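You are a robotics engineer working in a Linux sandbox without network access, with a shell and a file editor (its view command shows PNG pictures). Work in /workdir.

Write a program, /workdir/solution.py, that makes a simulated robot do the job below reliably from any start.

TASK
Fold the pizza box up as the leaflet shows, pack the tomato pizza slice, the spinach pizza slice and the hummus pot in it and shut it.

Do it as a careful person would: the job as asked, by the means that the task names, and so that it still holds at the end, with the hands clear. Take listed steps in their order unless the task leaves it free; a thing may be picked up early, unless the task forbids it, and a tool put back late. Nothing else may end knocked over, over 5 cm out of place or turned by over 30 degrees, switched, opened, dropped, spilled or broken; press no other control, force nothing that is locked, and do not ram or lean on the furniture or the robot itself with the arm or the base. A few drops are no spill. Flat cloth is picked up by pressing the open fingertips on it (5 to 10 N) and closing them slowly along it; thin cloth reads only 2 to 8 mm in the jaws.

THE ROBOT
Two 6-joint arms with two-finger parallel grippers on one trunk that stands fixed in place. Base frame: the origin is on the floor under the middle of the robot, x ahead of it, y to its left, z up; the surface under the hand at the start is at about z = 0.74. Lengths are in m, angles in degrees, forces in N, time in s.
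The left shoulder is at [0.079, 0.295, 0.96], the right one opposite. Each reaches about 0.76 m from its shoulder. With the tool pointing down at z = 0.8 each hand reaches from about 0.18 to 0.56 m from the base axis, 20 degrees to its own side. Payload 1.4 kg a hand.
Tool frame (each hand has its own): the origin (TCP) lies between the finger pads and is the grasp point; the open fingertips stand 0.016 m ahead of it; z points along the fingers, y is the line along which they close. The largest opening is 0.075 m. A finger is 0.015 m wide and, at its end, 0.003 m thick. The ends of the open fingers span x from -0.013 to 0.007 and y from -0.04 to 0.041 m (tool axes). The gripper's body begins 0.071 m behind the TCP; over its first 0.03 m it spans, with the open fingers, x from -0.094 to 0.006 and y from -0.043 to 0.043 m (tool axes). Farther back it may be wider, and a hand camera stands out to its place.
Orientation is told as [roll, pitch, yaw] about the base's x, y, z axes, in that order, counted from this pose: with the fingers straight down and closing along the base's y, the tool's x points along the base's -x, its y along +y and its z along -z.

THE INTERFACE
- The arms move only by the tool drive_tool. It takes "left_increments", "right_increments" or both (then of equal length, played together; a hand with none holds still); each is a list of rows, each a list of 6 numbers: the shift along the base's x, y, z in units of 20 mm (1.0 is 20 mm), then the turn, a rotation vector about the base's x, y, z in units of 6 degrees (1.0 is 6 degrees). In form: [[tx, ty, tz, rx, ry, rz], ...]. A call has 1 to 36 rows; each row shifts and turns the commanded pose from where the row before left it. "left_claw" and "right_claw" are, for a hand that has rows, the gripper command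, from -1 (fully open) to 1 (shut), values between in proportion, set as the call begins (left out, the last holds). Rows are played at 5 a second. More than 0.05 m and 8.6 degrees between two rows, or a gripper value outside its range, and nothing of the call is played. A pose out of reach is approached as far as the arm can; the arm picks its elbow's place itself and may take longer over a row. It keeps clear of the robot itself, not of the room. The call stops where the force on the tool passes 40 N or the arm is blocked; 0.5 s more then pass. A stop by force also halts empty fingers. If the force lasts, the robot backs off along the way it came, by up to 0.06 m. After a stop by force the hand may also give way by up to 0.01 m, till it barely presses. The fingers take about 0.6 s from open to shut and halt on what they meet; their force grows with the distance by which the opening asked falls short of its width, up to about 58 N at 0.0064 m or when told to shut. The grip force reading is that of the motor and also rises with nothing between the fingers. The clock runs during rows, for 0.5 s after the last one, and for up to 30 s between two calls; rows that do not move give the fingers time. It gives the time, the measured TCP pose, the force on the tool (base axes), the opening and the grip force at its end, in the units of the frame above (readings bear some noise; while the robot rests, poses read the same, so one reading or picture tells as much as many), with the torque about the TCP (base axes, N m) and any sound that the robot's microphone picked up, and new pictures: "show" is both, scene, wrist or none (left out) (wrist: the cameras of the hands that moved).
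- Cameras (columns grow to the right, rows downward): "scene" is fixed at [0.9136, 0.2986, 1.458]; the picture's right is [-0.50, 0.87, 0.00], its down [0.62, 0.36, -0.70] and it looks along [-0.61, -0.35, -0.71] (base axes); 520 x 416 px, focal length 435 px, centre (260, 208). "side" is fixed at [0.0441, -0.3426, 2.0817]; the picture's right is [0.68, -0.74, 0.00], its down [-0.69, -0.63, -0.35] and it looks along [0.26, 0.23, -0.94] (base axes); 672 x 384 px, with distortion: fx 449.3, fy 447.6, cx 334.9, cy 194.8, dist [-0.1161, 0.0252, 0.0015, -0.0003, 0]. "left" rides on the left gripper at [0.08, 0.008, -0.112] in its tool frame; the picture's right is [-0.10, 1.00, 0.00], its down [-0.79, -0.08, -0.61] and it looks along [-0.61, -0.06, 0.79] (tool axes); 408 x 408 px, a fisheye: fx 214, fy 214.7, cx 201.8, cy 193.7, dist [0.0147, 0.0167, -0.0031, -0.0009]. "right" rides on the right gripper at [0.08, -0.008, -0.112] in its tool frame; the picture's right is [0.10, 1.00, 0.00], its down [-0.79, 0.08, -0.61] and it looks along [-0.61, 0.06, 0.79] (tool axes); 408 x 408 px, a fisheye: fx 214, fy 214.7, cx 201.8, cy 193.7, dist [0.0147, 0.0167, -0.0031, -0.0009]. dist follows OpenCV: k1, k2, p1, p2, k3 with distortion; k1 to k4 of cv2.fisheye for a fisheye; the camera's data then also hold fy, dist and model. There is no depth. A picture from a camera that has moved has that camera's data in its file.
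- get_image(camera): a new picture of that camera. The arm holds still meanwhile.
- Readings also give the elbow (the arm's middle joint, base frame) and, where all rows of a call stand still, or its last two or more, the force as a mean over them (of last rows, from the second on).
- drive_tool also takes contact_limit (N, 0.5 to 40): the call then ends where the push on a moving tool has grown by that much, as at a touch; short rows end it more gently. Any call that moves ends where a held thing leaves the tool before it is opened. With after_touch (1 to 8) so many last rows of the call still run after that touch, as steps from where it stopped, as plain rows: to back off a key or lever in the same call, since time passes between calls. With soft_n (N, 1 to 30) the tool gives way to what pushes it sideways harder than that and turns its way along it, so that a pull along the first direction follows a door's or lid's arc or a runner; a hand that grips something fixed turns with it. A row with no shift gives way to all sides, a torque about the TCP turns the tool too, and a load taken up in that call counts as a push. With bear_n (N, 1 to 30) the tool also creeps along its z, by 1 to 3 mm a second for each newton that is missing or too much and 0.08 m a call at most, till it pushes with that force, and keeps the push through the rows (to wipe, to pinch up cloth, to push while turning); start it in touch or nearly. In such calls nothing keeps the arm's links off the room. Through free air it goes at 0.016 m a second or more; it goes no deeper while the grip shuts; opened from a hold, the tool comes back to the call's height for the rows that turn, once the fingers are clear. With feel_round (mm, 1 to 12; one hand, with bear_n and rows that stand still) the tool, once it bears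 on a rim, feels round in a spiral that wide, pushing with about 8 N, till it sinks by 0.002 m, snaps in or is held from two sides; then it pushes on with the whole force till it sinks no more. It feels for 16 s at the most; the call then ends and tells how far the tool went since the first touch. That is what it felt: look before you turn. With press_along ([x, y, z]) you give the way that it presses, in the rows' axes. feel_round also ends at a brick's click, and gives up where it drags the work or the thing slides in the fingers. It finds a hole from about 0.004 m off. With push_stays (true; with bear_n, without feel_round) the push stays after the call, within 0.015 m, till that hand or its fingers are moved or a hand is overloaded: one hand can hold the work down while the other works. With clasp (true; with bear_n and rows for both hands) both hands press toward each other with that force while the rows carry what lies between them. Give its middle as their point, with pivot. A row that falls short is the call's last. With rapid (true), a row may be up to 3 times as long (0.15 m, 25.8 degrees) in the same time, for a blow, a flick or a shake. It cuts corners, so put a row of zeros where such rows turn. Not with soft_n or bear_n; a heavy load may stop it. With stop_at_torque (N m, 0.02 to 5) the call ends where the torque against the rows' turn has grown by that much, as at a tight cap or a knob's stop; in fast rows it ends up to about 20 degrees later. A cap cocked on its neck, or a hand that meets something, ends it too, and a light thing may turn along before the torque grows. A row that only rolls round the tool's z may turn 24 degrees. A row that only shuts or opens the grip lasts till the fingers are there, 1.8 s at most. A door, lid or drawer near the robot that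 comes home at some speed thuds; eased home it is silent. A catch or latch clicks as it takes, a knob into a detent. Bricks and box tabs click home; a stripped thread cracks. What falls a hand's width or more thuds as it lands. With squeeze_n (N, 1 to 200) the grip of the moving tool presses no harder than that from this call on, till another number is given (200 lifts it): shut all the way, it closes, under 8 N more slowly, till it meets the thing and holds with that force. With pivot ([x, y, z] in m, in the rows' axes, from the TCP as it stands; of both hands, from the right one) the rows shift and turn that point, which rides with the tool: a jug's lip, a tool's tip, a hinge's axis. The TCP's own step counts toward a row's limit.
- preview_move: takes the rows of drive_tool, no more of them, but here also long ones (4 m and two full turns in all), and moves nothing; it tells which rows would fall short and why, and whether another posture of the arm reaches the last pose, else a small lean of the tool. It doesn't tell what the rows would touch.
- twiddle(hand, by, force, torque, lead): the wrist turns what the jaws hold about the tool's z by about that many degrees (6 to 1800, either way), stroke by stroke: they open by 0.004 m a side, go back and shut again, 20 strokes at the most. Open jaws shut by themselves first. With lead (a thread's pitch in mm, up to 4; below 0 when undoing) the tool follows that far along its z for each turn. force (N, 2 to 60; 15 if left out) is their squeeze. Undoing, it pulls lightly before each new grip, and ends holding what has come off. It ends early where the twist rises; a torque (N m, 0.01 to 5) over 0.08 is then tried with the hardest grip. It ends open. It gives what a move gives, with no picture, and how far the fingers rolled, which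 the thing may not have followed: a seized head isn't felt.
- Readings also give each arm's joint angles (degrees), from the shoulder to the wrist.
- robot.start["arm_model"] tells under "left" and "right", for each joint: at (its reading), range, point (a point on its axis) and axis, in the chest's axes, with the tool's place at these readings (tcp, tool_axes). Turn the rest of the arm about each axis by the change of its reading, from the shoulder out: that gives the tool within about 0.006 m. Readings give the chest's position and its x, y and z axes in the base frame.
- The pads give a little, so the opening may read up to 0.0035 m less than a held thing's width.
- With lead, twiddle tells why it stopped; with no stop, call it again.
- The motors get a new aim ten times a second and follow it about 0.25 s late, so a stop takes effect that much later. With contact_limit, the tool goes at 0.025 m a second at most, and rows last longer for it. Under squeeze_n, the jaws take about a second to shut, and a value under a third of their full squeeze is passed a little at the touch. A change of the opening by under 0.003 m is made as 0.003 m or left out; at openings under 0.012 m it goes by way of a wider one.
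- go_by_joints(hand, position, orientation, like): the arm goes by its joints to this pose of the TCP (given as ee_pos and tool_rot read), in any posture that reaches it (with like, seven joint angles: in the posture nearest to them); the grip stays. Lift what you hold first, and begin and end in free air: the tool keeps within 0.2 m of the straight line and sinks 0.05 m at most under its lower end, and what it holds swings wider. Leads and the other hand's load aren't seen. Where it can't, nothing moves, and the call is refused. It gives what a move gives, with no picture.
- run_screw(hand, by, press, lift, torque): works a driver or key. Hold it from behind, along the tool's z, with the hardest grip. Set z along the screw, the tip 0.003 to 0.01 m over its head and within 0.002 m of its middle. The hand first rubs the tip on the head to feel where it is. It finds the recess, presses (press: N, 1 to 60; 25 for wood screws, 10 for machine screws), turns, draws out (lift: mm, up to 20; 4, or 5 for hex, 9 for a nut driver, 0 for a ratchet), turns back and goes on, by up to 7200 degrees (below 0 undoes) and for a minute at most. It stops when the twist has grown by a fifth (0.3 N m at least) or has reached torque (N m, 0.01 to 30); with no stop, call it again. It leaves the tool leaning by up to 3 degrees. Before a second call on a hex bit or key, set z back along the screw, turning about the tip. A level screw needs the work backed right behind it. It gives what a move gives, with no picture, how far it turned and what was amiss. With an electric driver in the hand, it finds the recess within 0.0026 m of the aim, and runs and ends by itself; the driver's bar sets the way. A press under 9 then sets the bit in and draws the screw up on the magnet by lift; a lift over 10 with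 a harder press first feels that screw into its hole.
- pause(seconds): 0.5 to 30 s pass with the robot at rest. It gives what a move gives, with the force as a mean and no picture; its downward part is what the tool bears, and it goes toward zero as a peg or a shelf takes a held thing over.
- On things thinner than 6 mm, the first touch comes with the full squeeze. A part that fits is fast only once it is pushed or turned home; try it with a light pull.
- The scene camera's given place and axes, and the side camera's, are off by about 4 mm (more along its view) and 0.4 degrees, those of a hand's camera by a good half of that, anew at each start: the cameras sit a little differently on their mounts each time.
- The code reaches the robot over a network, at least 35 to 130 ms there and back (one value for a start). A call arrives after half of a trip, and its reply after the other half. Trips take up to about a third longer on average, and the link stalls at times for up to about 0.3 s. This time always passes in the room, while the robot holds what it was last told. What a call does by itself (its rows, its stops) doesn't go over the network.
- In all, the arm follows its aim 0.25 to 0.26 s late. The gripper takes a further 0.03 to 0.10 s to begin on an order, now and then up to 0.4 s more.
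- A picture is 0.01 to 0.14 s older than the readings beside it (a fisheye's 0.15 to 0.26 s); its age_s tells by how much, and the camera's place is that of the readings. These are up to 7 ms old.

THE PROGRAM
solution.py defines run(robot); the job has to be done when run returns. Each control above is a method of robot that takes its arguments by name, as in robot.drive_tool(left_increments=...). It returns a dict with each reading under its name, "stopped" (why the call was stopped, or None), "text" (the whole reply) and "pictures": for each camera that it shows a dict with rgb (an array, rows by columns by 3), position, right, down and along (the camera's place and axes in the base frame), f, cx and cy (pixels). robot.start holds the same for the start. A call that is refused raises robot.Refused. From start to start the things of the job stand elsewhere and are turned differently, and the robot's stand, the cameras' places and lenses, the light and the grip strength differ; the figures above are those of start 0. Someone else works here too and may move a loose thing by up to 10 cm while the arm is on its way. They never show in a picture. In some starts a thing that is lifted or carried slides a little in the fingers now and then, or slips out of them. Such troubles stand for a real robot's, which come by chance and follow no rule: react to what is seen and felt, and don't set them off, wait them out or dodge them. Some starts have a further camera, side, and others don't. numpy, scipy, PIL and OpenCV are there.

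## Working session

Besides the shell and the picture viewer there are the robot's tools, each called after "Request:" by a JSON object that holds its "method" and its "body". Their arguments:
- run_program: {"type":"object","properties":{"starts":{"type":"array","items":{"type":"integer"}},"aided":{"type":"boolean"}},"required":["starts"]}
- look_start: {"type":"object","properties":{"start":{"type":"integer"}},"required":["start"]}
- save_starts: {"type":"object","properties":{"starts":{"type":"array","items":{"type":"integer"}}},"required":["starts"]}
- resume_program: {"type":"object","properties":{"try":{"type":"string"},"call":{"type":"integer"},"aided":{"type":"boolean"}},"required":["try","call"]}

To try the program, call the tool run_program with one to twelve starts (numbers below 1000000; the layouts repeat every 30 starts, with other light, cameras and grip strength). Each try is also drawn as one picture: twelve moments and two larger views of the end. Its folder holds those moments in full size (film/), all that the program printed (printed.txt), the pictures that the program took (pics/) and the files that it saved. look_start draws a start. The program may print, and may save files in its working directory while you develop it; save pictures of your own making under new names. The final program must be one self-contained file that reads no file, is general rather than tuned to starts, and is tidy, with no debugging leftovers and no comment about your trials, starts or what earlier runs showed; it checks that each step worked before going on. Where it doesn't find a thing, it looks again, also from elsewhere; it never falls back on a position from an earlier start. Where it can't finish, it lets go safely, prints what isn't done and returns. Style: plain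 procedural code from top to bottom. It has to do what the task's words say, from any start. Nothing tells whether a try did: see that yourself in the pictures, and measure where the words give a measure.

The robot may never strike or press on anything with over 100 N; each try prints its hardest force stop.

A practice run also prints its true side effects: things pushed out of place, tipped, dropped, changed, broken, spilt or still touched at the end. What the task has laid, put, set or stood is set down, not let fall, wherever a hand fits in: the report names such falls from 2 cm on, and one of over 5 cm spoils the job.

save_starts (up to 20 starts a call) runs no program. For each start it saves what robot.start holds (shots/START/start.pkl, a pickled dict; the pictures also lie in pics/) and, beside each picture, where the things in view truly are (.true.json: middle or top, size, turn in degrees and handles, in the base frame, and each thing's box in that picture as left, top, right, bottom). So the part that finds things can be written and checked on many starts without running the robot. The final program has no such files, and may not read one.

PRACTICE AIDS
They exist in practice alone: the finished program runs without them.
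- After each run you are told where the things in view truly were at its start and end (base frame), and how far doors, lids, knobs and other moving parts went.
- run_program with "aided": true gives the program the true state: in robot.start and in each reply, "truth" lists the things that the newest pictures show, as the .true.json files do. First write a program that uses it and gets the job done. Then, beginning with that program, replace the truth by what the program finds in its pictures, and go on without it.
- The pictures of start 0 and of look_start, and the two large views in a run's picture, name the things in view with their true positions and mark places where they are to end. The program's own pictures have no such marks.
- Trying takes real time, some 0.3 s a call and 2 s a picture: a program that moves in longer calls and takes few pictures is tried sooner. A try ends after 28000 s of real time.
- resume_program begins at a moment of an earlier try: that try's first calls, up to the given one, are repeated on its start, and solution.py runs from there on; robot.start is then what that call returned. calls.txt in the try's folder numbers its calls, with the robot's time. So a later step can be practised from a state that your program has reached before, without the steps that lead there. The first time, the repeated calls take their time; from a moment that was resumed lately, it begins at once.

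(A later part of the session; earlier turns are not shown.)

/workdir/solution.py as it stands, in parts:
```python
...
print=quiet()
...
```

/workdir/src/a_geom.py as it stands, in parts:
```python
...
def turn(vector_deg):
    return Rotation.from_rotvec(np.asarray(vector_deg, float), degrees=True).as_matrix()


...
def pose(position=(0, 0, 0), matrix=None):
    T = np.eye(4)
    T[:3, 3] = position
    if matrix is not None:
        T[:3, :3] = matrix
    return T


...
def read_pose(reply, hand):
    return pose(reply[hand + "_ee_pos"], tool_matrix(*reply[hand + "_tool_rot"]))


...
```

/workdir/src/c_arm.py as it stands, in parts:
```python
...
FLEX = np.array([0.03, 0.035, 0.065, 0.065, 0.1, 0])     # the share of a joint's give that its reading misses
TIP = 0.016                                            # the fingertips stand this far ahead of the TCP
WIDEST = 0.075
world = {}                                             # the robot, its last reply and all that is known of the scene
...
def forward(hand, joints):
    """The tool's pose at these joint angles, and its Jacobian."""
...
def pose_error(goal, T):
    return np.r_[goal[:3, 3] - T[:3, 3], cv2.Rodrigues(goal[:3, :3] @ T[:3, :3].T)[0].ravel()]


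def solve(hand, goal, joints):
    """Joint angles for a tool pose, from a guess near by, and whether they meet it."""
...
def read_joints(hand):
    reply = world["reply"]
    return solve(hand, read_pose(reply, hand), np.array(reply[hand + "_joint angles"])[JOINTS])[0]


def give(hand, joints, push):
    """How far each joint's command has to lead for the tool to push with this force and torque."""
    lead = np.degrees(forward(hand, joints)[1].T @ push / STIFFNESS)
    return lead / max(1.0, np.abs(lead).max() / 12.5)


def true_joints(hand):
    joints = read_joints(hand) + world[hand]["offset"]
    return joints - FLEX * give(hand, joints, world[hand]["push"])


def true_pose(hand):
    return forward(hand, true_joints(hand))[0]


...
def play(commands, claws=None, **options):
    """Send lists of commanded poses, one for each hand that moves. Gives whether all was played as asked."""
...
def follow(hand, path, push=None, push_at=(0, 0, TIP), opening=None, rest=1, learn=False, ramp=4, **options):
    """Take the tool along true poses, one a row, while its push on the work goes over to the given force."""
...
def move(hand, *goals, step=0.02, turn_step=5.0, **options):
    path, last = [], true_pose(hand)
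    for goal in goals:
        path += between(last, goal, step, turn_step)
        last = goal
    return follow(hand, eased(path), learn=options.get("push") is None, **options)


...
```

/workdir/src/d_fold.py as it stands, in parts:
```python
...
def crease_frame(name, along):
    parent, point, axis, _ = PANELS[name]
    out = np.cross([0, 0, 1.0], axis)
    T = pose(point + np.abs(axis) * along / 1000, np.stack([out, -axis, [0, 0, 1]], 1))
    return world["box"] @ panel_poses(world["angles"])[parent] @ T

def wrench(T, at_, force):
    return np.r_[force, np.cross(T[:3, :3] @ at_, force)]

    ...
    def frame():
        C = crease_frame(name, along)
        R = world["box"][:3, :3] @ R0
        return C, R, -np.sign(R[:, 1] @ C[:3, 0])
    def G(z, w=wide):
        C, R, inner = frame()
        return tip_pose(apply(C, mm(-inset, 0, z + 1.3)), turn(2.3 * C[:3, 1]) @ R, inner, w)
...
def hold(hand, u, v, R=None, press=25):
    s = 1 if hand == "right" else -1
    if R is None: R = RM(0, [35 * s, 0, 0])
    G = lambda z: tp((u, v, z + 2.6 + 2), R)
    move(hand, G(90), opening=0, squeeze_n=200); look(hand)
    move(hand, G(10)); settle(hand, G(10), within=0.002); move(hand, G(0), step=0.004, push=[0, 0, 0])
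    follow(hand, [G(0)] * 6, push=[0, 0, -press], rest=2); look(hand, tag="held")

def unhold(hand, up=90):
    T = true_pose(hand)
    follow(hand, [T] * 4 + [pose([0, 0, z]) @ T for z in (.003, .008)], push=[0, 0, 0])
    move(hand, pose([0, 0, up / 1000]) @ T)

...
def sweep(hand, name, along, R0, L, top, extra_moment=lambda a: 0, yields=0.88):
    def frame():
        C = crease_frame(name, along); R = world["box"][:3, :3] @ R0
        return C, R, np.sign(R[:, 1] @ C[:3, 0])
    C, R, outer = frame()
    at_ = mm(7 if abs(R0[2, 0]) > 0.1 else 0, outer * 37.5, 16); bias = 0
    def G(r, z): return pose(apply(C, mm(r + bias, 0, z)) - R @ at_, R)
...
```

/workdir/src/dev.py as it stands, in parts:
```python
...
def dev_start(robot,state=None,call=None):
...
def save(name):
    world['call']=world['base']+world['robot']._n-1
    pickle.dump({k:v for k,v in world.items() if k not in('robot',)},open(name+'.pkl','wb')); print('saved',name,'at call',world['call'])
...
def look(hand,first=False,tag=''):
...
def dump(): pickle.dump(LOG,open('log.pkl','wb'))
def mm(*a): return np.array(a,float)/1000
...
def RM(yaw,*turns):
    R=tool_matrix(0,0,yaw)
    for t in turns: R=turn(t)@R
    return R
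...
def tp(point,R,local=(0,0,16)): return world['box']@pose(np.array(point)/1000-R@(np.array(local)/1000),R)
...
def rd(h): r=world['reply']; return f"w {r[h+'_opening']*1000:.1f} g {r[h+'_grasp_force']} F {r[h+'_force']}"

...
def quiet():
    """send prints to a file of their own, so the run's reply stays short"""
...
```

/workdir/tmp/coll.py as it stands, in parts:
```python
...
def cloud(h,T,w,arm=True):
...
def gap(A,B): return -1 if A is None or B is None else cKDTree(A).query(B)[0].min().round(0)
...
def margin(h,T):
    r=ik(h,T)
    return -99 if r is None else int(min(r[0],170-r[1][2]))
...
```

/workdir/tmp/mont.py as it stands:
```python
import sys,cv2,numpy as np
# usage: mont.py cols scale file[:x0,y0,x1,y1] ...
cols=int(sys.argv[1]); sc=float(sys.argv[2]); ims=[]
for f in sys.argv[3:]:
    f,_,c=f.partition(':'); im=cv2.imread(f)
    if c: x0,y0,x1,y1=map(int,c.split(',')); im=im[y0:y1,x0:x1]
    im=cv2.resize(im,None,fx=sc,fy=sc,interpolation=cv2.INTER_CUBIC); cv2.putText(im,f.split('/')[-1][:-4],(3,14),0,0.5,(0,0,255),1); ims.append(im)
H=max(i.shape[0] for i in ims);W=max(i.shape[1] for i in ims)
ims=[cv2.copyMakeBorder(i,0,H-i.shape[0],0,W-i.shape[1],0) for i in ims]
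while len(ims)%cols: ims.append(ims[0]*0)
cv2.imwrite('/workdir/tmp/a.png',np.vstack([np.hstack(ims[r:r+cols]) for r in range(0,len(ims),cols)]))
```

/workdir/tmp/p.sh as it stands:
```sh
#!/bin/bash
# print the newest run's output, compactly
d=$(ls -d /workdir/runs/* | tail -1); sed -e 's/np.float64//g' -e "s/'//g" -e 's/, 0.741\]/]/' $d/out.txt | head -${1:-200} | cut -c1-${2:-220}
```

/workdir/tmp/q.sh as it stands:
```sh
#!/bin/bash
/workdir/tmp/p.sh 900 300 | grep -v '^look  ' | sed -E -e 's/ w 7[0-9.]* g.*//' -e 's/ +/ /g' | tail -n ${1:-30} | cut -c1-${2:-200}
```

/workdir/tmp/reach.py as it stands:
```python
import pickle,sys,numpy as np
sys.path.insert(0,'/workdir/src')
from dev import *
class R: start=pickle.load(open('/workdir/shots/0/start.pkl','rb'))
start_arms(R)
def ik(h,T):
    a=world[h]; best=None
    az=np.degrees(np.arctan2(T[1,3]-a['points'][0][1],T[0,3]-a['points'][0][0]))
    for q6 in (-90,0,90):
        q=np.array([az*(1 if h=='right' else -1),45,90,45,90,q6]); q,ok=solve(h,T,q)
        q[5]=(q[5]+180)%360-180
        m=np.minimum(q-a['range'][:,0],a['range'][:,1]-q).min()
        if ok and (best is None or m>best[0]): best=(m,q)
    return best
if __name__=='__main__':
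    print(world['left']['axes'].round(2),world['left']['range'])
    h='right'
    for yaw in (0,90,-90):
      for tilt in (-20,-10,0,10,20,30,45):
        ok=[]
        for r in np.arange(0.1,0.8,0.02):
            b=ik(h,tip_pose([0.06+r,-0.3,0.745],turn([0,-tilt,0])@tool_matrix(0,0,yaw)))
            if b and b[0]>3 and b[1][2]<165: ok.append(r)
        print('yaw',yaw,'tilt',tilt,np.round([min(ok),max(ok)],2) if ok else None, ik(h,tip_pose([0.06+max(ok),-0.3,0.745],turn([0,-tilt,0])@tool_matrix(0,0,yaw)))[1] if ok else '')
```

```bash
cd /workdir; cat > tmp/t.py <<'E'
import sys; sys.path.insert(0,'/workdir/src')
from d_fold import *
L=pickle.load(open('runs/051_start28/log.pkl','rb'))
for l in L[2:4]: print(l['reply']['text'][:1500]); 
w=pickle.load(open('runs/051_start28/wing1.pkl','rb')); print(w['right']['range'],w['right']['lag'],w['right']['offset'])
E
python3 tmp/t.py | cut -c1-200 | grep -v "^left\|chest" | head -40; python3 tmp/mont.py 2 0.9 runs/051_start28/film/06_739s.png runs/051_start28/film/07_778s.png
```

```text
taken
taken
[[-148.  173.]
 [ -88.  118.]
 [   2.  175.]
 [ -88.   88.]
 [   2.  178.]
 [-118.  118.]] [[ 0.42  1.2   0.72  0.91  0.68  0.71]
 [-0.4  -1.48 -1.14 -0.42 -0.71 -0.6 ]] [ 0.16 -1.73  2.54 -2.73 -0.66  1.25]
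```

View /workdir/tmp/a.png

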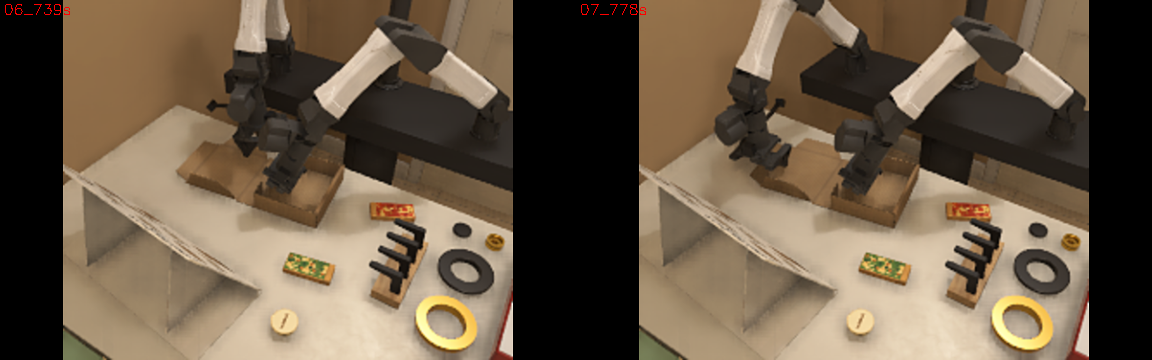

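```bash
cd /workdir/tmp; cat > t.py <<'E'
from coll import *
L=pickle.load(open('../runs/051_start28/log.pkl','rb'))
for l in L[0:4]: r=l['reply']; print(r['right_joint angles'],r['right_ee_pos'],r['right_tool_rot'],r['right_force'],r['left_force'])
world['box']=L[2]['box2']
A=cloud('left',tp((0,-58,4),RM(0,[0,-8,0],[-22,0,0])),0)
for u,z in((-136,70),(-136,0),(-115,25),(-87,30),(-55,8),(136,0),(55,8)):
    T=tp((u,-190,z),RM(90,[12,0,0]),(7,37.5*(1 if u<0 else -1),16)); print(u,z,gap(A,cloud('right',T,75)),ik('right',T))
E
python3 t.py
```

```text
[11.6, 47.1, 0.0, 72.4, 61.1, 78.4, -88.2] [0.5043, -0.2187, 0.825] [1.1, -11.6, 99.5] [-9.4, -3.0, -0.5] [-0.2, 1.2, 22.0]
[12.3, 37.2, 0.0, 84.3, 59.2, 78.2, -87.0] [0.4672, -0.2202, 0.8482] [1.3, -11.7, 99.2] [-0.1, 1.1, -3.6] [-0.5, 0.2, 21.7]
[15.4, 6.8, 0.0, 132.3, 40.7, 78.6, -82.5] [0.3059, -0.2428, 0.8305] [1.3, -11.3, 97.9] [5.4, -1.1, -1.4] [-0.6, 1.2, 21.6]
[14.8, 7.8, 0.0, 126.2, 46.1, 78.7, -82.6] [0.3211, -0.2413, 0.8486] [1.7, -11.2, 97.2] [1.0, -0.7, -3.3] [0.8, -0.1, 22.2]
-136 70 66.0 (np.float64(36.677393997032794), array([ 15.51,   5.92, 134.28,  38.  ,  78.13, -81.32]))
-136 0 49.0 (np.float64(35.11432294731125), array([ 15.52,  18.98, 139.89,  19.33,  78.13, -81.32]))
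-115 25 44.0 (np.float64(36.014865624818924), array([ 14.86,  17.36, 133.3 ,  27.67,  78.11, -81.99]))
-87 30 46.0 (np.float64(35.27146666772805), array([ 14.14,  21.26, 125.88,  31.35,  78.09, -82.73]))
-55 8 43.0 (np.float64(34.574100031079496), array([ 13.45,  30.02, 118.55,  30.06,  78.07, -83.43]))
136 0 46.0 (np.float64(32.875045260858926), array([ 11.79,  51.35,  81.36,  46.28,  78.03, -85.12]))
55 8 40.0 (np.float64(33.94897069520394), array([ 12.84,  35.69, 108.51,  34.56,  78.06, -84.05]))
```

```bash
cd /workdir/tmp; cat > t.py <<'E'
from coll import *
for box in (pose([0.38,-0.044,0.74],turn([0,0,8])),pose([0.41,-0.07,0.74],turn([0,0,3]))):
  world['box']=box
  for hv,hl in((-138,28),(-138,35),(-122,28)):
    for pv,pl in((-205,15),(-205,25),(-225,20),(-240,20)):
      out=[]
      for s in(1,-1):
        H=tp((-s*0,hv,4),RM(0,[0,-8,0],[-hl,0,0])); A=cloud('left',H,0)
        Ts=[tp((s*u,pv,z),RM(90,[pl,0,0]),(7,-37.5*s,16)) for u,z in((136,70),(136,2),(87,32),(55,6),(100,90))]
        out.append((margin('left',H),min(gap(A,cloud('right',T,75)) for T in Ts),min(margin('right',T) for T in Ts)))
      print(hv,hl,pv,pl,[tuple(int(x) for x in o) for o in out])
E
python3 t.py
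```

```text
-138 28 -205 15 [(54, 1, 28), (54, 2, 29)]
-138 28 -205 25 [(54, 13, 23), (54, 14, 21)]
-138 28 -225 20 [(54, 21, 23), (54, 22, 20)]
-138 28 -240 20 [(54, 35, 20), (54, 37, 17)]
-138 35 -205 15 [(56, 4, 28), (56, 6, 29)]
-138 35 -205 25 [(56, 25, 23), (56, 25, 21)]
-138 35 -225 20 [(56, 32, 23), (56, 34, 20)]
-138 35 -240 20 [(56, 46, 20), (56, 49, 17)]
-122 28 -205 15 [(57, 7, 28), (57, 10, 29)]
-122 28 -205 25 [(57, 28, 23), (57, 28, 21)]
-122 28 -225 20 [(57, 36, 23), (57, 38, 20)]
-122 28 -240 20 [(57, 51, 20), (57, 52, 17)]
-138 28 -205 15 [(34, 1, 26), (34, 2, 29)]
-138 28 -205 25 [(34, 13, 23), (34, 14, 22)]
-138 28 -225 20 [(34, 21, 23), (34, 22, 21)]
-138 28 -240 20 [(34, 35, 21), (34, 37, 18)]
-138 35 -205 15 [(47, 4, 26), (47, 6, 29)]
-138 35 -205 25 [(47, 25, 23), (47, 25, 22)]
-138 35 -225 20 [(47, 32, 23), (47, 34, 21)]
-138 35 -240 20 [(47, 46, 21), (47, 49, 18)]
-122 28 -205 15 [(45, 7, 26), (45, 10, 29)]
-122 28 -205 25 [(45, 28, 23), (45, 28, 22)]
-122 28 -225 20 [(45, 36, 23), (45, 38, 21)]
-122 28 -240 20 [(45, 51, 21), (45, 52, 18)]
```

```bash
cd /workdir; python3 - <<'E'
s=open('src/d_fold.py').read()
s=s.replace('''        C = crease_frame(name, along); R = world["box"][:3, :3] @ R0
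        return C, R, np.sign(R[:, 1] @ C[:3, 0])
    C, R, outer = frame()
    at_ = mm(7 if abs(R0[2, 0]) > 0.1 else 0, outer * 37.5, 16); bias = 0''','''        C = crease_frame(name, along); R = turn(4 * C[:3, 1]) @ world["box"][:3, :3] @ R0
        return C, R, np.sign(R[:, 1] @ C[:3, 0])
    C, R, outer = frame()
    at_ = mm(7 if abs(R0[2, 0]) > 0.1 else 0, outer * 37.5, 16); bias = 0''')
s=s.replace('''def unhold(''','''def counter(hand, force):
    follow(hand, [true_pose(hand)] * 3, push=world["box"][:3, :3] @ force)

def unhold(''')
open('src/d_fold.py','w').write(s)
E
cat > solution.py <<'E'
import sys; sys.path.insert(0,'/workdir/src')
from d_fold import *
print=quiet()
def run(robot):
    dev_start(robot,'/workdir/runs/048_start28/dragged.pkl')
    L=RM(0,[0,-8,0],[-30,0,0]); R=RM(90,[20,0,0])
    move('right',tp((90,-280,130),R))
    move('left',tp((0,-30,130),L))
    hold('left',0,-138,L,press=20); save('held')
    counter('left',[2,0,-20])
    sweep('right','far wing',-232,R,40.6,172); save('wing1')
    move('right',tp((-60,-240,100),R)); counter('left',[-2,0,-20])
    sweep('right','near wing',-232,R,40.6,172); save('wing2')
    move('right',tp((0,-290,100),RM(0))); counter('left',[0,-2,-20])
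    sweep('right','flap',0,RM(0),40.3,100); save('flap')
    dump()
E
```

```text
(no output)
```

Request:
{"method": "resume_program", "body": {"try": "048_start28", "call": 480, "aided": true}}

```text
start 28: the program ran to its end; ended at 834 s after 145 calls; force stops 0; side effects: pz box lid is still touched; picture: runs/052_start28/film.png
truly, at the start (base frame, m): pizza box middle [0.387, -0.124, 0.741], turned -176.0 degrees; tomato pizza slice middle [0.326, 0.181, 0.748], turned -153.0 degrees; pizza box inside top [0.387, -0.126, 0.743], turned -176.0 degrees; spinach pizza slice middle [0.573, 0.091, 0.748], turned 11.0 degrees; hummus pot middle [0.711, 0.115, 0.75], turned -168.0 degrees; pizza box right side middle [0.271, -0.133, 0.741], turned to 0.0 degrees (shut 90.0, open 0.0); burner body middle [0.463, 0.58, 0.788], turned -90.0 degrees; pizza box right front ear middle [0.263, -0.026, 0.741], turned to -0.0 degrees (shut 90.0, open 0.0); small flame crown middle [0.298, 0.412, 0.75], turned -90.0 degrees; pizza box front wall middle [0.379, -0.018, 0.741], turned to -0.0 degrees (shut 90.0, open 0.0); pizza box wall top middle [0.377, 0.01, 0.741], turned to -0.0 degrees (shut 90.0, open 0.0); pizza box right back ear middle [0.28, -0.238, 0.741], turned to 0.0 degrees (shut 90.0, open 0.0); pizza box back wall middle [0.395, -0.23, 0.741], turned to -0.0 degrees (shut 90.0, open 0.0); pizza box inner wall middle [0.375, 0.037, 0.741], turned to 0.0 degrees (shut 90.0, open 0.0); enamel ring middle [0.408, 0.377, 0.747], turned -90.0 degrees; small enamel disc middle [0.298, 0.34, 0.747], turned -90.0 degrees
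truly, at the end (base frame, m): pizza box middle [0.37, -0.042, 0.742], turned -163.0 degrees; tomato pizza slice middle [0.326, 0.181, 0.748], turned -153.0 degrees; pizza box inside top [0.371, -0.044, 0.743], turned -163.0 degrees; spinach pizza slice middle [0.573, 0.091, 0.748], turned 11.0 degrees; hummus pot middle [0.711, 0.115, 0.75], turned -168.0 degrees; pizza box back wall middle [0.402, -0.143, 0.741], turned to -0.0 degrees (shut 90.0, open 0.0); pizza box right back ear middle [0.333, -0.139, 0.766], turned to 82.1 degrees (shut 90.0, open 0.0); pizza box lid middle [0.432, -0.24, 0.741], turned to 0.0 degrees (shut 90.0, open 0.0); pizza box lid flap middle [0.459, -0.327, 0.755], turned to 41.7 degrees (shut 90.0, open 0.0); pizza box left back ear middle [0.456, -0.101, 0.766], turned to 81.5 degrees (shut 90.0, open 0.0); pizza box right lid wing middle [0.332, -0.274, 0.744], turned to 6.8 degrees (shut 90.0, open 0.0); pizza box left lid wing middle [0.533, -0.211, 0.747], turned to 15.7 degrees (shut 90.0, open 0.0); pizza box right side middle [0.283, -0.069, 0.766], turned to 90.3 degrees (shut 90.0, open 0.0); pizza box left side middle [0.457, -0.015, 0.766], turned to 89.6 degrees (shut 90.0, open 0.0); pizza box inner wall middle [0.348, 0.029, 0.766], turned to 86.8 degrees (shut 90.0, open 0.0); pizza box wall top middle [0.347, 0.033, 0.79], turned to 92.4 degrees (shut 90.0, open 0.0)
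truly, parts that move: pizza box right side turns from 90 (shut) to 0 (open) degrees: 0 at the start, 0 to 90.4 on the way, 90.3 at the end; pizza box right front ear turns from 90 (shut) to 0 (open) degrees: -0 at the start, -0 to -0 on the way, -0 at the end; pizza box front wall turns from 90 (shut) to 0 (open) degrees: -0 at the start, -0 to 89.4 on the way, 89.4 at the end; pizza box wall top turns from 90 (shut) to 0 (open) degrees: -0 at the start, -0 to 92.6 on the way, 92.4 at the end; pizza box right back ear turns from 90 (shut) to 0 (open) degrees: 0 at the start, 0 to 82.3 on the way, 82.1 at the end; pizza box back wall turns from 90 (shut) to 0 (open) degrees: -0 at the start, -0.1 to -0 on the way, -0 at the end; pizza box inner wall turns from 90 (shut) to 0 (open) degrees: 0 at the start, 0 to 86.8 on the way, 86.8 at the end; pizza box left side turns from 90 (shut) to 0 (open) degrees: 89.7 at the start, 89.6 to 89.7 on the way, 89.6 at the end
```

```bash
cd /workdir; tmp/q.sh 70 130 | sed -E 's/extra //; s/(far|near) wing //'
```

```text
stopped: stopped in row 10 (left hand): the arm was blocked (hand on something outside); the commanded pose is now the measured on
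look held left 125 / 138 corr [-0.6 0.1 -1.2] tips [[-1.2, -136.2, 4.0], [-1.2, -136.2, 4.0]] {} [0.38, -0.044, 0.742] -172.0 0 F 
saved held at call 488
stopped: stopped in row 8 (left hand): the arm was blocked (hand on something outside); the commanded pose is now the measured one
touched, bias -6.0 at [37.1 -3.6] lap 8.1 {fw: 15} [0.379, -0.043] -174.0 
9+11 -> 15 at [25.9 -2.2] 0.2 F 3.8 {fw: 18} [0.377, -0.041] -176.0 
15+11 -> 31 at [22.7 4.5] -0.3 F 3.9 {fw: 22, lid: 2} [0.376, -0.04] -177.0 
31+11 -> 53 at [16.3 12. ] -1.1 F 3.6 {fw: 27, lid: 4} [0.377, -0.041] -178.0 
53+11 -> 70 at [10.8 19.4] -1.5 F 2.5 {fw: 31, lid: 7} [0.378, -0.042] -179.0 
70+11 -> 98 at [-2.8 28.1] -2.0 F 1.6 {fw: 18, lid: 0} [0.38, -0.043] 180.0 
98+11 -> 152 at [-32.2 18.6] -2.0 F 2.4 {} [0.38, -0.043] 180.0 
152+11 -> 142 at [-16.6 14.9] -0.7 F 3.3 {} [0.38, -0.043] 180.0 
142+11 -> -177 at [-44.4 -1. ] 3.0 F 4.8 {} [0.38, -0.043] 180.0 
look swept right 113 / 141 corr [ 0.7 -2.1 1.1] tips [[123.0, -224.3, 96.1], [48.1, -223.1, 101.2]] {fw: 16} [0.379, -0.051, 0.742
saved wing1 at call 517
stopped: stopped in row 8 (left hand): the arm was blocked (hand on something outside); the commanded pose is now the measured one
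touched, bias -6.0 at [39.3 0.8] lap 7.0 {} [0.379, -0.049] -170.0 
13+11 -> 43 at [20.3 10.6] -1.3 F 3.8 {lid: 3, nw: 18} [0.377, -0.047] -165.0 
43+11 -> 69 at [12.7 23.7] -2.0 F 2.9 {lid: 9, nw: 22} [0.376, -0.047] -163.0 
69+11 -> 94 at [-1.1 33.7] -2.0 F 1.1 {lid: 0, nw: 13} [0.375, -0.048] -163.0 
94+11 -> 118 at [-14.3 30. ] -2.0 F 2.8 {} [0.375, -0.048] -163.0 
118+11 -> 134 at [-19.5 22.3] -2.0 F 2.7 {} [0.375, -0.048] -163.0 
134+11 -> 155 at [-30.4 15.3] -2.0 F 2.2 {} [0.375, -0.048] -163.0 
155+10 -> 165 at [-21.8 7.3] -2.0 F 2.9 {nw: 12} [0.375, -0.048] -163.0 
165+4 -> 167 at [-20.9 6.3] -1.8 F 3.4 {nw: 7} [0.375, -0.048] -163.0 
167+4 -> 169 at [-20.4 5.2] -1.7 F 3.9 {nw: 4} [0.375, -0.048] -163.0 
169+4 -> 169 at [-20.6 5.2] -1.4 F 4.2 {} [0.375, -0.048] -163.0 
169+4 -> 169 at [-20.8 5.2] -1.1 F 4.4 {} [0.375, -0.048] -163.0 
169+4 -> 169 at [-20.4 5.1] -0.9 F 4.6 {} [0.375, -0.048] -163.0 
169+4 -> 169 at [-20.4 5.1] -0.7 F 5.0 {} [0.375, -0.048] -163.0 
169+4 -> 170 at [-20.1 5. ] -0.4 F 5.2 {} [0.375, -0.048] -163.0 
170+4 -> 169 at [-20.5 5.2] -0.2 F 5.5 {nw: 3} [0.375, -0.048] -163.0 
169+4 -> 169 at [-20.5 5.2] -0.0 F 5.7 {} [0.375, -0.048] -163.0 
169+4 -> 169 at [-20.7 5.2] 0.2 F 5.8 {} [0.375, -0.048] -163.0 
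169+4 -> 170 at [-20.6 5. ] 0.3 F 6.0 {} [0.375, -0.048] -163.0 
170+4 -> 170 at [-20.6 5.1] 0.5 F 6.2 {} [0.375, -0.048] -163.0 
170+4 -> 170 at [-20.6 5.1] 0.7 F 6.3 {} [0.375, -0.048] -163.0 
170+4 -> 169 at [-20.7 5.2] 0.9 F 6.5 {} [0.375, -0.048] -163.0 
169+4 -> 169 at [-20.5 5.3] 1.0 F 6.7 {} [0.375, -0.048] -163.0 
169+4 -> 169 at [-20.4 5.3] 1.2 F 6.9 {} [0.375, -0.048] -163.0 
169+4 -> 170 at [-20.3 5. ] 1.3 F 7.1 {nw: 1} [0.375, -0.048] -163.0 
170+4 -> 170 at [-20.3 5. ] 1.4 F 7.2 {} [0.375, -0.048] -163.0 
170+4 -> 169 at [-20.2 5.1] 1.5 F 7.3 {} [0.375, -0.048] -163.0 
169+4 -> 170 at [-20.3 4.9] 1.6 F 7.5 {} [0.375, -0.048] -163.0 
170+4 -> 170 at [-20.3 5. ] 1.8 F 7.5 {} [0.375, -0.048] -163.0 
170+4 -> 170 at [-20.3 4.9] 1.8 F 7.7 {nw: 0} [0.375, -0.048] -163.0 
170+4 -> 170 at [-20.3 5. ] 1.9 F 7.7 {} [0.375, -0.048] -163.0 
170+4 -> 170 at [-20.3 5. ] 2.0 F 7.9 {} [0.375, -0.048] -163.0 
170+4 -> 170 at [-20.3 4.9] 2.1 F 7.9 {} [0.375, -0.048] -163.0 
look swept right 112 / 128 corr [ 1.5 1.3 -1.2] tips [[-53.9, -222.1, 98.7], [-128.0, -211.3, 93.0]] {nw: 7} [0.375, -0.048, 0.742
saved wing2 at call 595
stopped: stopped in row 8 (left hand): the arm was blocked (hand on something outside); the commanded pose is now the measured one
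flap touched, bias 0.7 at [39.1 1.1] lap 9.9 {} [0.375, -0.048] -163.0 
flap 17+11 -> 28 at [29.4 4.9] -0.1 F 3.8 {flap: 21} [0.375, -0.048] -163.0 
flap 28+11 -> 38 at [28.6 11.1] -0.2 F 3.9 {lid: 2, flap: 23} [0.375, -0.048] -164.0 
flap 38+11 -> 49 at [26.5 18.6] -0.3 F 4.1 {lid: 3, flap: 28} [0.375, -0.048] -164.0 
flap 49+11 -> 54 at [24.5 21.9] -0.1 F 3.9 {flap: 32} [0.374, -0.047] -163.0 
flap 54+11 -> 58 at [22.5 23.8] 0.2 F 3.9 {flap: 35} [0.374, -0.047] -163.0 
flap 58+11 -> 64 at [19.9 27.4] 0.4 F 4.1 {flap: 40} [0.374, -0.047] -163.0 
flap 64+11 -> 68 at [16.9 27.9] 0.7 F 4.1 {flap: 45} [0.373, -0.046] -163.0 
flap 68+11 -> 74 at [12.4 29.1] 0.8 F 4.3 {flap: 54} [0.372, -0.046] -163.0 
flap 74+11 -> 89 at [ 1.8 28.6] 0.4 F 4.4 {lid: 0, flap: 71} [0.371, -0.045] -163.0 
flap 89+6 -> 111 at [-9.2 27.1] -0.7 F 5.4 {flap: 83} [0.37, -0.042] -163.0 
look swept right 114 / 133 corr [-1. -1.6 -0.5] tips [[-2.1, -325.9, 87.4], [-0.4, -251.0, 92.7]] {flap: 42} [0.37, -0.042, 0.742]
saved flap at call 625
```

```bash
cd /workdir/tmp; grep -h "stopped" ../runs/0[2-5]*/out.txt ../runs/0[2-5]*/printed.txt | cut -c1-110 | sort | uniq -c | sort -rn | head; cat > t.py <<'E'
from coll import *
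def case(tag,h,box,T,F,flex):
    world['box']=box; T=T(); q=ik(h,T)[1]
    push=np.r_[F,np.cross(T[:3,:3]@[0,0,TIP],F)]
    lead=give(h,q,push)*(1+FLEX*flex); C=forward(h,q+lead)[0]; e=pose_error(C,forward(h,q+lead*FLEX/(1+FLEX))[0])
    print(tag,'lead',lead.round(1),'pos',(e[:3]*1000).round(0),np.linalg.norm(e[:3]*1000).round(0),'rot',np.degrees(np.linalg.norm(e[3:])).round(1))
b2=pose([0.38,-0.044,0.74],turn([0,0,8])); b1=pose([0.387,-0.124,0.74],turn([0,0,4]))
case('049 ok','left',b2,lambda:tp((0,-58,4),RM(0,[0,-8,0],[-22,0,0])),[0,0,-23],0)
case('037 ok','left',b1,lambda:tp((10,50,4),RM(0,[-35,0,0])),[0,0,-25],0)
case('037 ok','left',b1,lambda:tp((-50,50,4),RM(0,[-35,0,0])),[0,0,-25],0)
case('040 ok','right',b1,lambda:tp((-10,-35,4),RM(0,[17,0,0])),[0,0,-22],0)
case('052 no','left',b2,lambda:tp((0,-138,4),RM(0,[0,-8,0],[-30,0,0])),[0,0,-20],1)
case('x','left',b2,lambda:tp((0,-138,4),RM(0,[0,-8,0],[-25,0,0])),[0,0,-20],1)
case('horiz','right',b2,lambda:tp((60,-138,4),RM(90)),[-9.5,0,0],0)
E
python3 t.py; grep -B3 -A1 "blocked" ../runs/052_start28/printed.txt | head -0; grep -h -m1 "blocked" ../runs/052_start28/out.txt
```

```text
     11 stopped: None ['right hand out of reach, approached as far as the arm can: row 1 (row 1: the arm would meet th
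      9 stopped: None ["right hand out of reach, approached as far as the arm can: row 1 (row 1: the arm would meet th
      6 stopped: stopped in row 5 (right hand): the arm was blocked (hand on something outside); the commanded pose is
      4 stopped: stopped in row 7 (left hand): the arm was blocked (hand on something outside); the commanded pose is 
      3 stopped: stopped in row 8 (left hand): the arm was blocked (hand on something outside); the commanded pose is 
      3 stopped: stopped in row 4 (left hand): the held thing left the tool; the commanded pose is now the measured on
      3 stopped: None ["left hand out of reach, approached as far as the arm can: row 1 (row 1: the arm would meet the
      2 stopped: stopped in row 6 (right hand): the arm was blocked (hand on something outside); the commanded pose is
      2 stopped: stopped in row 6 (left hand): the held thing left the tool; the commanded pose is now the measured on
      2 stopped: stopped in row 6 (left hand): the arm was blocked (hand on something outside); the commanded pose is 
049 ok lead [ 0.   8.2  4.7  9.5  7.  -2.2] pos [-60.  85. -84.] 134.0 rot 22.2
037 ok lead [ 0.   7.4  4.1  8.  12.5 -3.2] pos [-51.  74. -85.] 124.0 rot 21.0
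037 ok lead [ 0.   7.2  4.1 10.1 12.5 -3.4] pos [-50.  84. -79.] 126.0 rot 22.6
040 ok lead [ 0.   5.1  2.4 -3.8  7.6 -1.6] pos [-16. -25. -40.] 50.0 rot 7.8
052 no lead [ 0.   8.4  5.  12.7  7.3 -2.5] pos [ -62.  100. -106.] 158.0 rot 25.5
x lead [ 0.   8.4  4.9 10.7  6.6 -2.1] pos [ -57.   93. -102.] 149.0 rot 23.6
horiz lead [ 0.9  1.3  2.4 12.5 -3.9  2.3] pos [-70. -13.  -6.] 71.0 rot 15.8
stopped: stopped in row 10 (left hand): the arm was blocked (hand on something outside); the commanded pose is now the measured one []
```

```bash
cd /workdir; sed -i 's|np.abs(lead).max() / 12.5)|np.abs(lead).max() / MOST_LEAD)|; s|^TIP = 0.016 |MOST_LEAD = 11.5\nTIP = 0.016 |' src/c_arm.py; cat > solution.py <<'E'
import sys; sys.path.insert(0,'/workdir/src')
from d_fold import *
import c_arm
print=quiet()
def run(robot):
    dev_start(robot,'/workdir/runs/048_start28/dragged.pkl'); c_arm.MOST_LEAD=30
    move('right',tp((90,-280,130),RM(90,[20,0,0])))
    for h,P,L in (('left',(0,-138),RM(0,[0,-8,0],[-30,0,0])),('left',(0,-30),RM(0,[-12,0,0])),('right',(0,-220),RM(0)),('right',(0,-220),RM(0,[0,-30,0]))):
        move(h,tp((*P,130),L)); hold(h,*P,L,press=12); T=true_pose(h); last=''
        for f in np.arange(13,40,1.):
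            if not follow(h,[T]*2,push=[0,0,-f]): break
            q=read_joints(h); e=pose_error(world[h]['command'],read_pose(world['reply'],h))
            last=f"{f} lead {(solve(h,world[h]['command'],q)[0]-q).round(1)} pos {np.linalg.norm(e[:3])*1000:.0f} rot {np.degrees(np.linalg.norm(e[3:])):.1f} {rd(h)}"
        print(last); unhold(h,120)
        if P[1]==-30: move(h,tp((0,150,170),RM(0)))
E
```

```text
(no output)
```

Request:
{"method": "resume_program", "body": {"try": "048_start28", "call": 480, "aided": true}}

```text
start 28: the program ran to its end; ended at 849 s after 116 calls; force stops 0; side effects: none; picture: runs/053_start28/film.png
truly, at the start (base frame, m): pizza box middle [0.387, -0.124, 0.741], turned -176.0 degrees; tomato pizza slice middle [0.326, 0.181, 0.748], turned -153.0 degrees; pizza box inside top [0.387, -0.126, 0.743], turned -176.0 degrees; spinach pizza slice middle [0.573, 0.091, 0.748], turned 11.0 degrees; hummus pot middle [0.711, 0.115, 0.75], turned -168.0 degrees; pizza box right side middle [0.271, -0.133, 0.741], turned to 0.0 degrees (shut 90.0, open 0.0); burner body middle [0.463, 0.58, 0.788], turned -90.0 degrees; pizza box right front ear middle [0.263, -0.026, 0.741], turned to -0.0 degrees (shut 90.0, open 0.0); small flame crown middle [0.298, 0.412, 0.75], turned -90.0 degrees; pizza box front wall middle [0.379, -0.018, 0.741], turned to -0.0 degrees (shut 90.0, open 0.0); pizza box wall top middle [0.377, 0.01, 0.741], turned to -0.0 degrees (shut 90.0, open 0.0); pizza box right back ear middle [0.28, -0.238, 0.741], turned to 0.0 degrees (shut 90.0, open 0.0); pizza box back wall middle [0.395, -0.23, 0.741], turned to -0.0 degrees (shut 90.0, open 0.0); pizza box inner wall middle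 [0.375, 0.037, 0.741], turned to 0.0 degrees (shut 90.0, open 0.0); enamel ring middle [0.408, 0.377, 0.747], turned -90.0 degrees; small enamel disc middle [0.298, 0.34, 0.747], turned -90.0 degrees
truly, at the end (base frame, m): pizza box middle [0.371, -0.044, 0.742], turned -173.0 degrees; tomato pizza slice middle [0.326, 0.181, 0.748], turned -153.0 degrees; pizza box inside top [0.371, -0.046, 0.743], turned -173.0 degrees; spinach pizza slice middle [0.573, 0.091, 0.748], turned 11.0 degrees; hummus pot middle [0.711, 0.115, 0.75], turned -168.0 degrees; pizza box lid middle [0.396, -0.25, 0.741], turned to 0.0 degrees (shut 90.0, open 0.0); pizza box wall top middle [0.362, 0.034, 0.79], turned to 92.4 degrees (shut 90.0, open 0.0); pizza box lid flap middle [0.407, -0.345, 0.747], turned to 16.1 degrees (shut 90.0, open 0.0); pizza box right lid wing middle [0.291, -0.266, 0.745], turned to 11.7 degrees (shut 90.0, open 0.0); pizza box front wall middle [0.361, 0.037, 0.766], turned to 89.4 degrees (shut 90.0, open 0.0); pizza box inner wall middle [0.362, 0.03, 0.766], turned to 86.7 degrees (shut 90.0, open 0.0); pizza box back wall middle [0.384, -0.15, 0.742], turned to -0.0 degrees (shut 90.0, open 0.0); pizza box left lid wing middle [0.501, -0.241, 0.746], turned to 13.5 degrees (shut 90.0, open 0.0); pizza box right front ear middle [0.3, 0.026, 0.766], turned to 89.6 degrees (shut 90.0, open 0.0); pizza box right back ear middle [0.317, -0.133, 0.766], turned to 82.2 degrees (shut 90.0, open 0.0); pizza box left back ear middle [0.445, -0.118, 0.766], turned to 81.6 degrees (shut 90.0, open 0.0)
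truly, parts that move: pizza box right side turns from 90 (shut) to 0 (open) degrees: 0 at the start, 0 to 90.4 on the way, 90.4 at the end; pizza box right front ear turns from 90 (shut) to 0 (open) degrees: -0 at the start, -0 to 89.6 on the way, 89.6 at the end; pizza box front wall turns from 90 (shut) to 0 (open) degrees: -0 at the start, -0 to 89.4 on the way, 89.4 at the end; pizza box wall top turns from 90 (shut) to 0 (open) degrees: -0 at the start, -0 to 92.6 on the way, 92.4 at the end; pizza box right back ear turns from 90 (shut) to 0 (open) degrees: 0 at the start, 0 to 82.3 on the way, 82.2 at the end; pizza box back wall turns from 90 (shut) to 0 (open) degrees: -0 at the start, -0.1 to 0.1 on the way, -0 at the end; pizza box inner wall turns from 90 (shut) to 0 (open) degrees: 0 at the start, 0 to 86.7 on the way, 86.7 at the end; pizza box left side turns from 90 (shut) to 0 (open) degrees: 89.7 at the start, 89.7 to 89.7 on the way, 89.7 at the end
```

```bash
cd /workdir; tmp/q.sh 70 150
```

```text
look held left 126 / 135 corr [ 0.6 0.5 -0.9] tips [[0.3, -137.6, 4.8], [0.3, -137.6, 4.8]] {} [0.38, -0.044] -172.0 0 F [1.7, -2.2, 12.4] g 42.7
stopped: stopped in row 4 (left hand): the arm was blocked (hand on something outside); the commanded pose is now the measured one []
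14.0 lead [-0.1 7.2 2.1 9.4 5.5 -1.8] pos 124 rot 19.4 w 0.0 g 42.7 F [-2.2, 2.8, 15.4]
look held left 96 / 107 corr [-0.6 0.9 0.2] tips [[-2.8, -27.0, 6.2], [-2.8, -27.0, 6.2]] {} [0.38, -0.043] -172.0 0 F [-1.8, 1.3, 15.3] g 42.4
stopped: stopped in row 3 (left hand): the arm was blocked (hand on something outside); the commanded pose is now the measured one []
33.0 lead [-0.2 8.9 5.8 1.1 10.9 -1.6] pos 129 rot 19.2 w 0.0 g 43.1 F [3.4, -2.8, 28.8]
look held right 99 / 141 corr [ 0.1 -1. -1. ] tips [[-0.9, -221.7, 4.2], [-0.9, -221.7, 4.2]] {} [0.38, -0.043, 0.742] -172.0 0 F [0.7, 0.0, 10.9] g 3
39.0 lead [-0.3 7.5 3. -9.4 -0.4 0.5] pos 59 rot 1.4 w 0.0 g 38.2 F [-2.7, 0.2, 31.8]
look held right 128 / 145 corr [-1.2 -0.8 -0.6] tips [[-5.4, -219.0, 7.2], [-5.4, -219.0, 7.2]] {} [0.381, -0.043, 0.742] -172.0 0 F [-2.5, -0.8, 15.9
stopped: None ["right hand out of reach, approached as far as the arm can: row 1 (row 1: the arm would meet the robots body; short by 0.007 m and 1.0 
31.0 lead [-0.3 5.5 4.2 13.9 -0.1 0. ] pos 121 rot 23.6 w 0.0 g 38.0 F [-0.7, 0.2, 20.5]
stopped: stopped in row 8 (right hand): the arm was blocked (hand on something outside); the commanded pose is now the measured one []
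```

```bash
cd /workdir; sed -i 's|^MOST_LEAD = 11.5|MOST_LEAD = 12.5|' src/c_arm.py; python3 - <<'E'
s=open('src/d_fold.py').read()
s=s.replace('''    follow(hand, [G(0)] * 6, push=[0, 0, -press], rest=2); look(hand, tag="held")''','''    follow(hand, [G(0)] * 4, push=[0, 0, -press / 2]); counter(hand, [0, 0, -press]); look(hand, tag="held")''')
s=s.replace('''    follow(hand, [true_pose(hand)] * 3, push=world["box"][:3, :3] @ force)''','''    arm = world[hand]; T = true_pose(hand); force = world["box"][:3, :3] @ force
    push = wrench(T, [0, 0, TIP], force); joints = true_joints(hand)
    arm["push"] = push
    play({hand: [forward(hand, joints - arm["offset"] + arm["lag"].mean(0) + (1 + FLEX) * give(hand, joints, push))[0]]})''')
open('src/d_fold.py','w').write(s)
E
cp runs/052_start28/solution.py .
```

```text
(no output)
```

Request:
{"method": "resume_program", "body": {"try": "048_start28", "call": 480, "aided": true}}

```text
start 28: the program ran to its end; ended at 833 s after 150 calls; force stops 0; side effects: pz box lid is still touched; picture: runs/054_start28/film.png
truly, at the start (base frame, m): pizza box middle [0.387, -0.124, 0.741], turned -176.0 degrees; tomato pizza slice middle [0.326, 0.181, 0.748], turned -153.0 degrees; pizza box inside top [0.387, -0.126, 0.743], turned -176.0 degrees; spinach pizza slice middle [0.573, 0.091, 0.748], turned 11.0 degrees; hummus pot middle [0.711, 0.115, 0.75], turned -168.0 degrees; pizza box right side middle [0.271, -0.133, 0.741], turned to 0.0 degrees (shut 90.0, open 0.0); burner body middle [0.463, 0.58, 0.788], turned -90.0 degrees; pizza box right front ear middle [0.263, -0.026, 0.741], turned to -0.0 degrees (shut 90.0, open 0.0); small flame crown middle [0.298, 0.412, 0.75],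 turned -90.0 degrees; pizza box front wall middle [0.379, -0.018, 0.741], turned to -0.0 degrees (shut 90.0, open 0.0); pizza box wall top middle [0.377, 0.01, 0.741], turned to -0.0 degrees (shut 90.0, open 0.0); pizza box right back ear middle [0.28, -0.238, 0.741], turned to 0.0 degrees (shut 90.0, open 0.0); pizza box back wall middle [0.395, -0.23, 0.741], turned to -0.0 degrees (shut 90.0, open 0.0); pizza box inner wall middle [0.375, 0.037, 0.741], turned to 0.0 degrees (shut 90.0, open 0.0); enamel ring middle [0.408, 0.377, 0.747], turned -90.0 degrees; small enamel disc middle [0.298, 0.34, 0.747], turned -90.0 degrees
truly, at the end (base frame, m): pizza box middle [0.394, -0.009, 0.741], turned 176.0 degrees; tomato pizza slice middle [0.326, 0.181, 0.748], turned -153.0 degrees; pizza box inside top [0.394, -0.01, 0.743], turned 176.0 degrees; spinach pizza slice middle [0.573, 0.091, 0.748], turned 11.0 degrees; hummus pot middle [0.711, 0.115, 0.75], turned -168.0 degrees; pizza box lid middle [0.381, -0.215, 0.742], turned to -0.0 degrees (shut 90.0, open 0.0); pizza box back wall middle [0.387, -0.115, 0.742], turned to 0.0 degrees (shut 90.0, open 0.0); pizza box lid flap middle [0.375, -0.309, 0.752], turned to 30.3 degrees (shut 90.0, open 0.0); pizza box left back ear middle [0.453, -0.095, 0.766], turned to 81.4 degrees (shut 90.0, open 0.0); pizza box left lid wing middle [0.486, -0.225, 0.745], turned to 11.4 degrees (shut 90.0, open 0.0); pizza box right back ear middle [0.325, -0.086, 0.766], turned to 82.0 degrees (shut 90.0, open 0.0); pizza box right lid wing middle [0.275, -0.212, 0.744], turned to 6.6 degrees (shut 90.0, open 0.0); pizza box left side middle [0.485, -0.014, 0.766], turned to 89.6 degrees (shut 90.0, open 0.0); pizza box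 right side middle [0.303, -0.003, 0.766], turned to 90.3 degrees (shut 90.0, open 0.0); pizza box inner wall middle [0.399, 0.066, 0.766], turned to 86.8 degrees (shut 90.0, open 0.0); pizza box wall top middle [0.399, 0.07, 0.79], turned to 92.4 degrees (shut 90.0, open 0.0)
truly, parts that move: pizza box right side turns from 90 (shut) to 0 (open) degrees: 0 at the start, 0 to 90.4 on the way, 90.3 at the end; pizza box right front ear turns from 90 (shut) to 0 (open) degrees: -0 at the start, -0 to -0 on the way, -0 at the end; pizza box front wall turns from 90 (shut) to 0 (open) degrees: -0 at the start, -0 to 89.4 on the way, 89.4 at the end; pizza box wall top turns from 90 (shut) to 0 (open) degrees: -0 at the start, -0 to 92.6 on the way, 92.4 at the end; pizza box right back ear turns from 90 (shut) to 0 (open) degrees: 0 at the start, 0 to 82.3 on the way, 82 at the end; pizza box back wall turns from 90 (shut) to 0 (open) degrees: -0 at the start, -0.1 to -0 on the way, 0 at the end; pizza box inner wall turns from 90 (shut) to 0 (open) degrees: 0 at the start, 0 to 86.8 on the way, 86.8 at the end; pizza box left side turns from 90 (shut) to 0 (open) degrees: 89.7 at the start, 89.6 to 89.7 on the way, 89.6 at the end
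```

```bash
cd /workdir; tmp/q.sh 170 130 | sed -E 's/extra //; s/(far|near) wing //' | head -60
```

```text
stopped: stopped in row 2 (left hand): the arm was blocked (hand on something outside); the commanded pose is now the measured one
look held left 127 / 139 corr [-0.3 -0.2 -1.2] tips [[-1.5, -135.9, 3.9], [-1.5, -135.9, 3.9]] {} [0.381, -0.044, 0.742] -172.0 0 
saved held at call 489
stopped: stopped in row 4 (left hand): the arm was blocked (hand on something outside); the commanded pose is now the measured one
touched, bias -1.8 at [39.8 -0.2] lap 8.1 {} [0.38, -0.044] -173.0 
13+11 -> 23 at [27.5 2.5] -0.1 F 3.8 {fw: 19} [0.376, -0.042] -174.0 
23+11 -> 37 at [19.5 5.7] -0.4 F 3.8 {fw: 22, lid: 1} [0.375, -0.041] -176.0 
37+11 -> 60 at [14.1 14.4] -1.2 F 3.5 {fw: 27, lid: 4} [0.375, -0.041] -177.0 
60+11 -> 84 at [ 4.5 22.4] -2.0 F 2.1 {fw: 28, lid: 6} [0.376, -0.042] -179.0 
84+11 -> 103 at [-3.8 22.1] -2.0 F 2.7 {fw: 32, lid: 5} [0.375, -0.041] 179.0 
103+11 -> 152 at [-23. 14.] -2.0 F 3.5 {fw: 18, lid: 0} [0.374, -0.035] 174.0 
152+11 -> 176 at [-36.1 3.8] -2.0 F 2.6 {fw: 3} [0.378, -0.034] 171.0 
look swept right 82 / 153 corr [-0.6 3.3 -4.5] tips [[160.9, -195.2, 88.6], [89.2, -216.6, 94.7]] {fw: 11} [0.378, -0.034] 171.0 0
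saved wing1 at call 512
stopped: stopped in row 4 (left hand): the arm was blocked (hand on something outside); the commanded pose is now the measured one
touched, bias -6.0 at [37.4 -0.1] lap 7.0 {} [0.382, -0.033] 173.0 
12+11 -> 46 at [18.4 10.7] -1.5 F 3.8 {lid: 2, nw: 20} [0.39, -0.031] 175.0 
46+11 -> 98 at [-3.2 30.3] -2.0 F 2.7 {lid: 0, nw: 13} [0.391, -0.032] 177.0 
98+11 -> 132 at [-23.3 28.2] -2.0 F 2.3 {} [0.391, -0.032] 177.0 
132+11 -> 121 at [-9.4 18.4] -0.7 F 3.3 {} [0.391, -0.032] 177.0 
121+11 -> 156 at [-39.5 18.8] -2.0 F 5.3 {} [0.39, -0.032] 177.0 
156+9 -> 152 at [-15.7 9.7] -1.2 F 3.1 {} [0.39, -0.032] 177.0 
152+11 -> 163 at [-12. 5.1] -1.3 F 5.5 {nw: 3} [0.39, -0.033] 177.0 
163+6 -> 167 at [-11.3 4. ] -1.2 F 8.2 {nw: 0} [0.39, -0.033] 177.0 
167+4 -> 168 at [-11.4 3.7] -1.0 F 9.1 {} [0.39, -0.033] 177.0 
168+4 -> 168 at [-11.3 3.6] -0.8 F 9.3 {} [0.39, -0.033] 177.0 
168+4 -> 168 at [-11.3 3.7] -0.5 F 9.6 {} [0.39, -0.033] 177.0 
168+4 -> 168 at [-11.4 3.7] -0.3 F 9.9 {} [0.39, -0.033] 177.0 
168+4 -> 168 at [-11.1 3.7] -0.1 F 10.0 {} [0.39, -0.033] 177.0 
168+4 -> 168 at [-11.3 3.7] 0.1 F 10.4 {} [0.39, -0.033] 177.0 
168+4 -> 168 at [-11.3 3.7] 0.3 F 10.4 {} [0.39, -0.032] 177.0 
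168+4 -> 168 at [-11.3 3.7] 0.5 F 10.7 {} [0.39, -0.032] 177.0 
168+4 -> 168 at [-11.3 3.7] 0.6 F 10.9 {} [0.39, -0.032] 177.0 
168+4 -> 169 at [-11.4 3.6] 0.8 F 11.0 {} [0.39, -0.032] 177.0 
169+4 -> 169 at [-11.3 3.6] 0.9 F 11.1 {} [0.39, -0.032] 177.0 
169+4 -> 168 at [-11.3 3.7] 1.1 F 11.3 {} [0.39, -0.032] 177.0 
168+4 -> 168 at [-11.2 3.7] 1.2 F 11.5 {} [0.39, -0.032] 177.0 
168+4 -> 168 at [-11.3 3.7] 1.4 F 11.7 {} [0.39, -0.032] 177.0 
168+4 -> 168 at [-11.3 3.7] 1.5 F 11.7 {} [0.39, -0.032] 177.0 
168+4 -> 169 at [-11.6 3.5] 1.5 F 11.9 {} [0.39, -0.032] 177.0 
169+4 -> 169 at [-11.3 3.5] 1.7 F 11.7 {} [0.39, -0.032] 177.0 
169+4 -> 169 at [-11.3 3.5] 1.8 F 12.1 {} [0.39, -0.032] 177.0 
169+4 -> 168 at [-11.3 3.6] 1.9 F 12.2 {} [0.39, -0.032] 177.0 
168+4 -> 169 at [-11.4 3.6] 2.0 F 12.3 {} [0.39, -0.032] 177.0 
169+4 -> 170 at [-11.3 3.3] 2.0 F 12.4 {} [0.39, -0.032] 177.0 
170+4 -> 169 at [-11.2 3.5] 2.1 F 12.4 {} [0.39, -0.032] 177.0 
169+4 -> 170 at [-11.7 3.5] 2.2 F 12.7 {} [0.39, -0.032] 177.0 
170+4 -> 169 at [-11.4 3.4] 2.3 F 12.3 {} [0.39, -0.032] 177.0 
169+4 -> 169 at [-11.4 3.5] 2.4 F 12.7 {} [0.39, -0.032] 177.0 
169+4 -> 169 at [-11.3 3.5] 2.5 F 12.8 {} [0.39, -0.032] 177.0 
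169+4 -> 169 at [-11.3 3.5] 2.5 F 12.9 {} [0.39, -0.032] 177.0 
169+4 -> 169 at [-11.3 3.5] 2.6 F 12.9 {} [0.39, -0.032] 177.0 
169+4 -> 169 at [-11.3 3.5] 2.7 F 13.0 {} [0.39, -0.032] 177.0 
169+4 -> 169 at [-11.3 3.5] 2.7 F 13.1 {} [0.39, -0.032] 177.0 
169+4 -> 169 at [-11.4 3.5] 2.8 F 13.2 {} [0.39, -0.032] 177.0 
169+4 -> 169 at [-11.3 3.5] 2.8 F 13.1 {} [0.39, -0.032] 177.0 
look swept right 125 / 134 corr [-0.3 -0.2 0.3] tips [[-59.7, -226.1, 102.0], [-134.1, -218.1, 96.1]] {nw: 7} [0.39, -0.032] 177.0
saved wing2 at call 604
stopped: stopped in row 4 (left hand): the arm was blocked (hand on something outside); the commanded pose is now the measured one
flap touched, bias 2.7 at [39.1 1.6] lap 9.9 {} [0.39, -0.033] 177.0 
```

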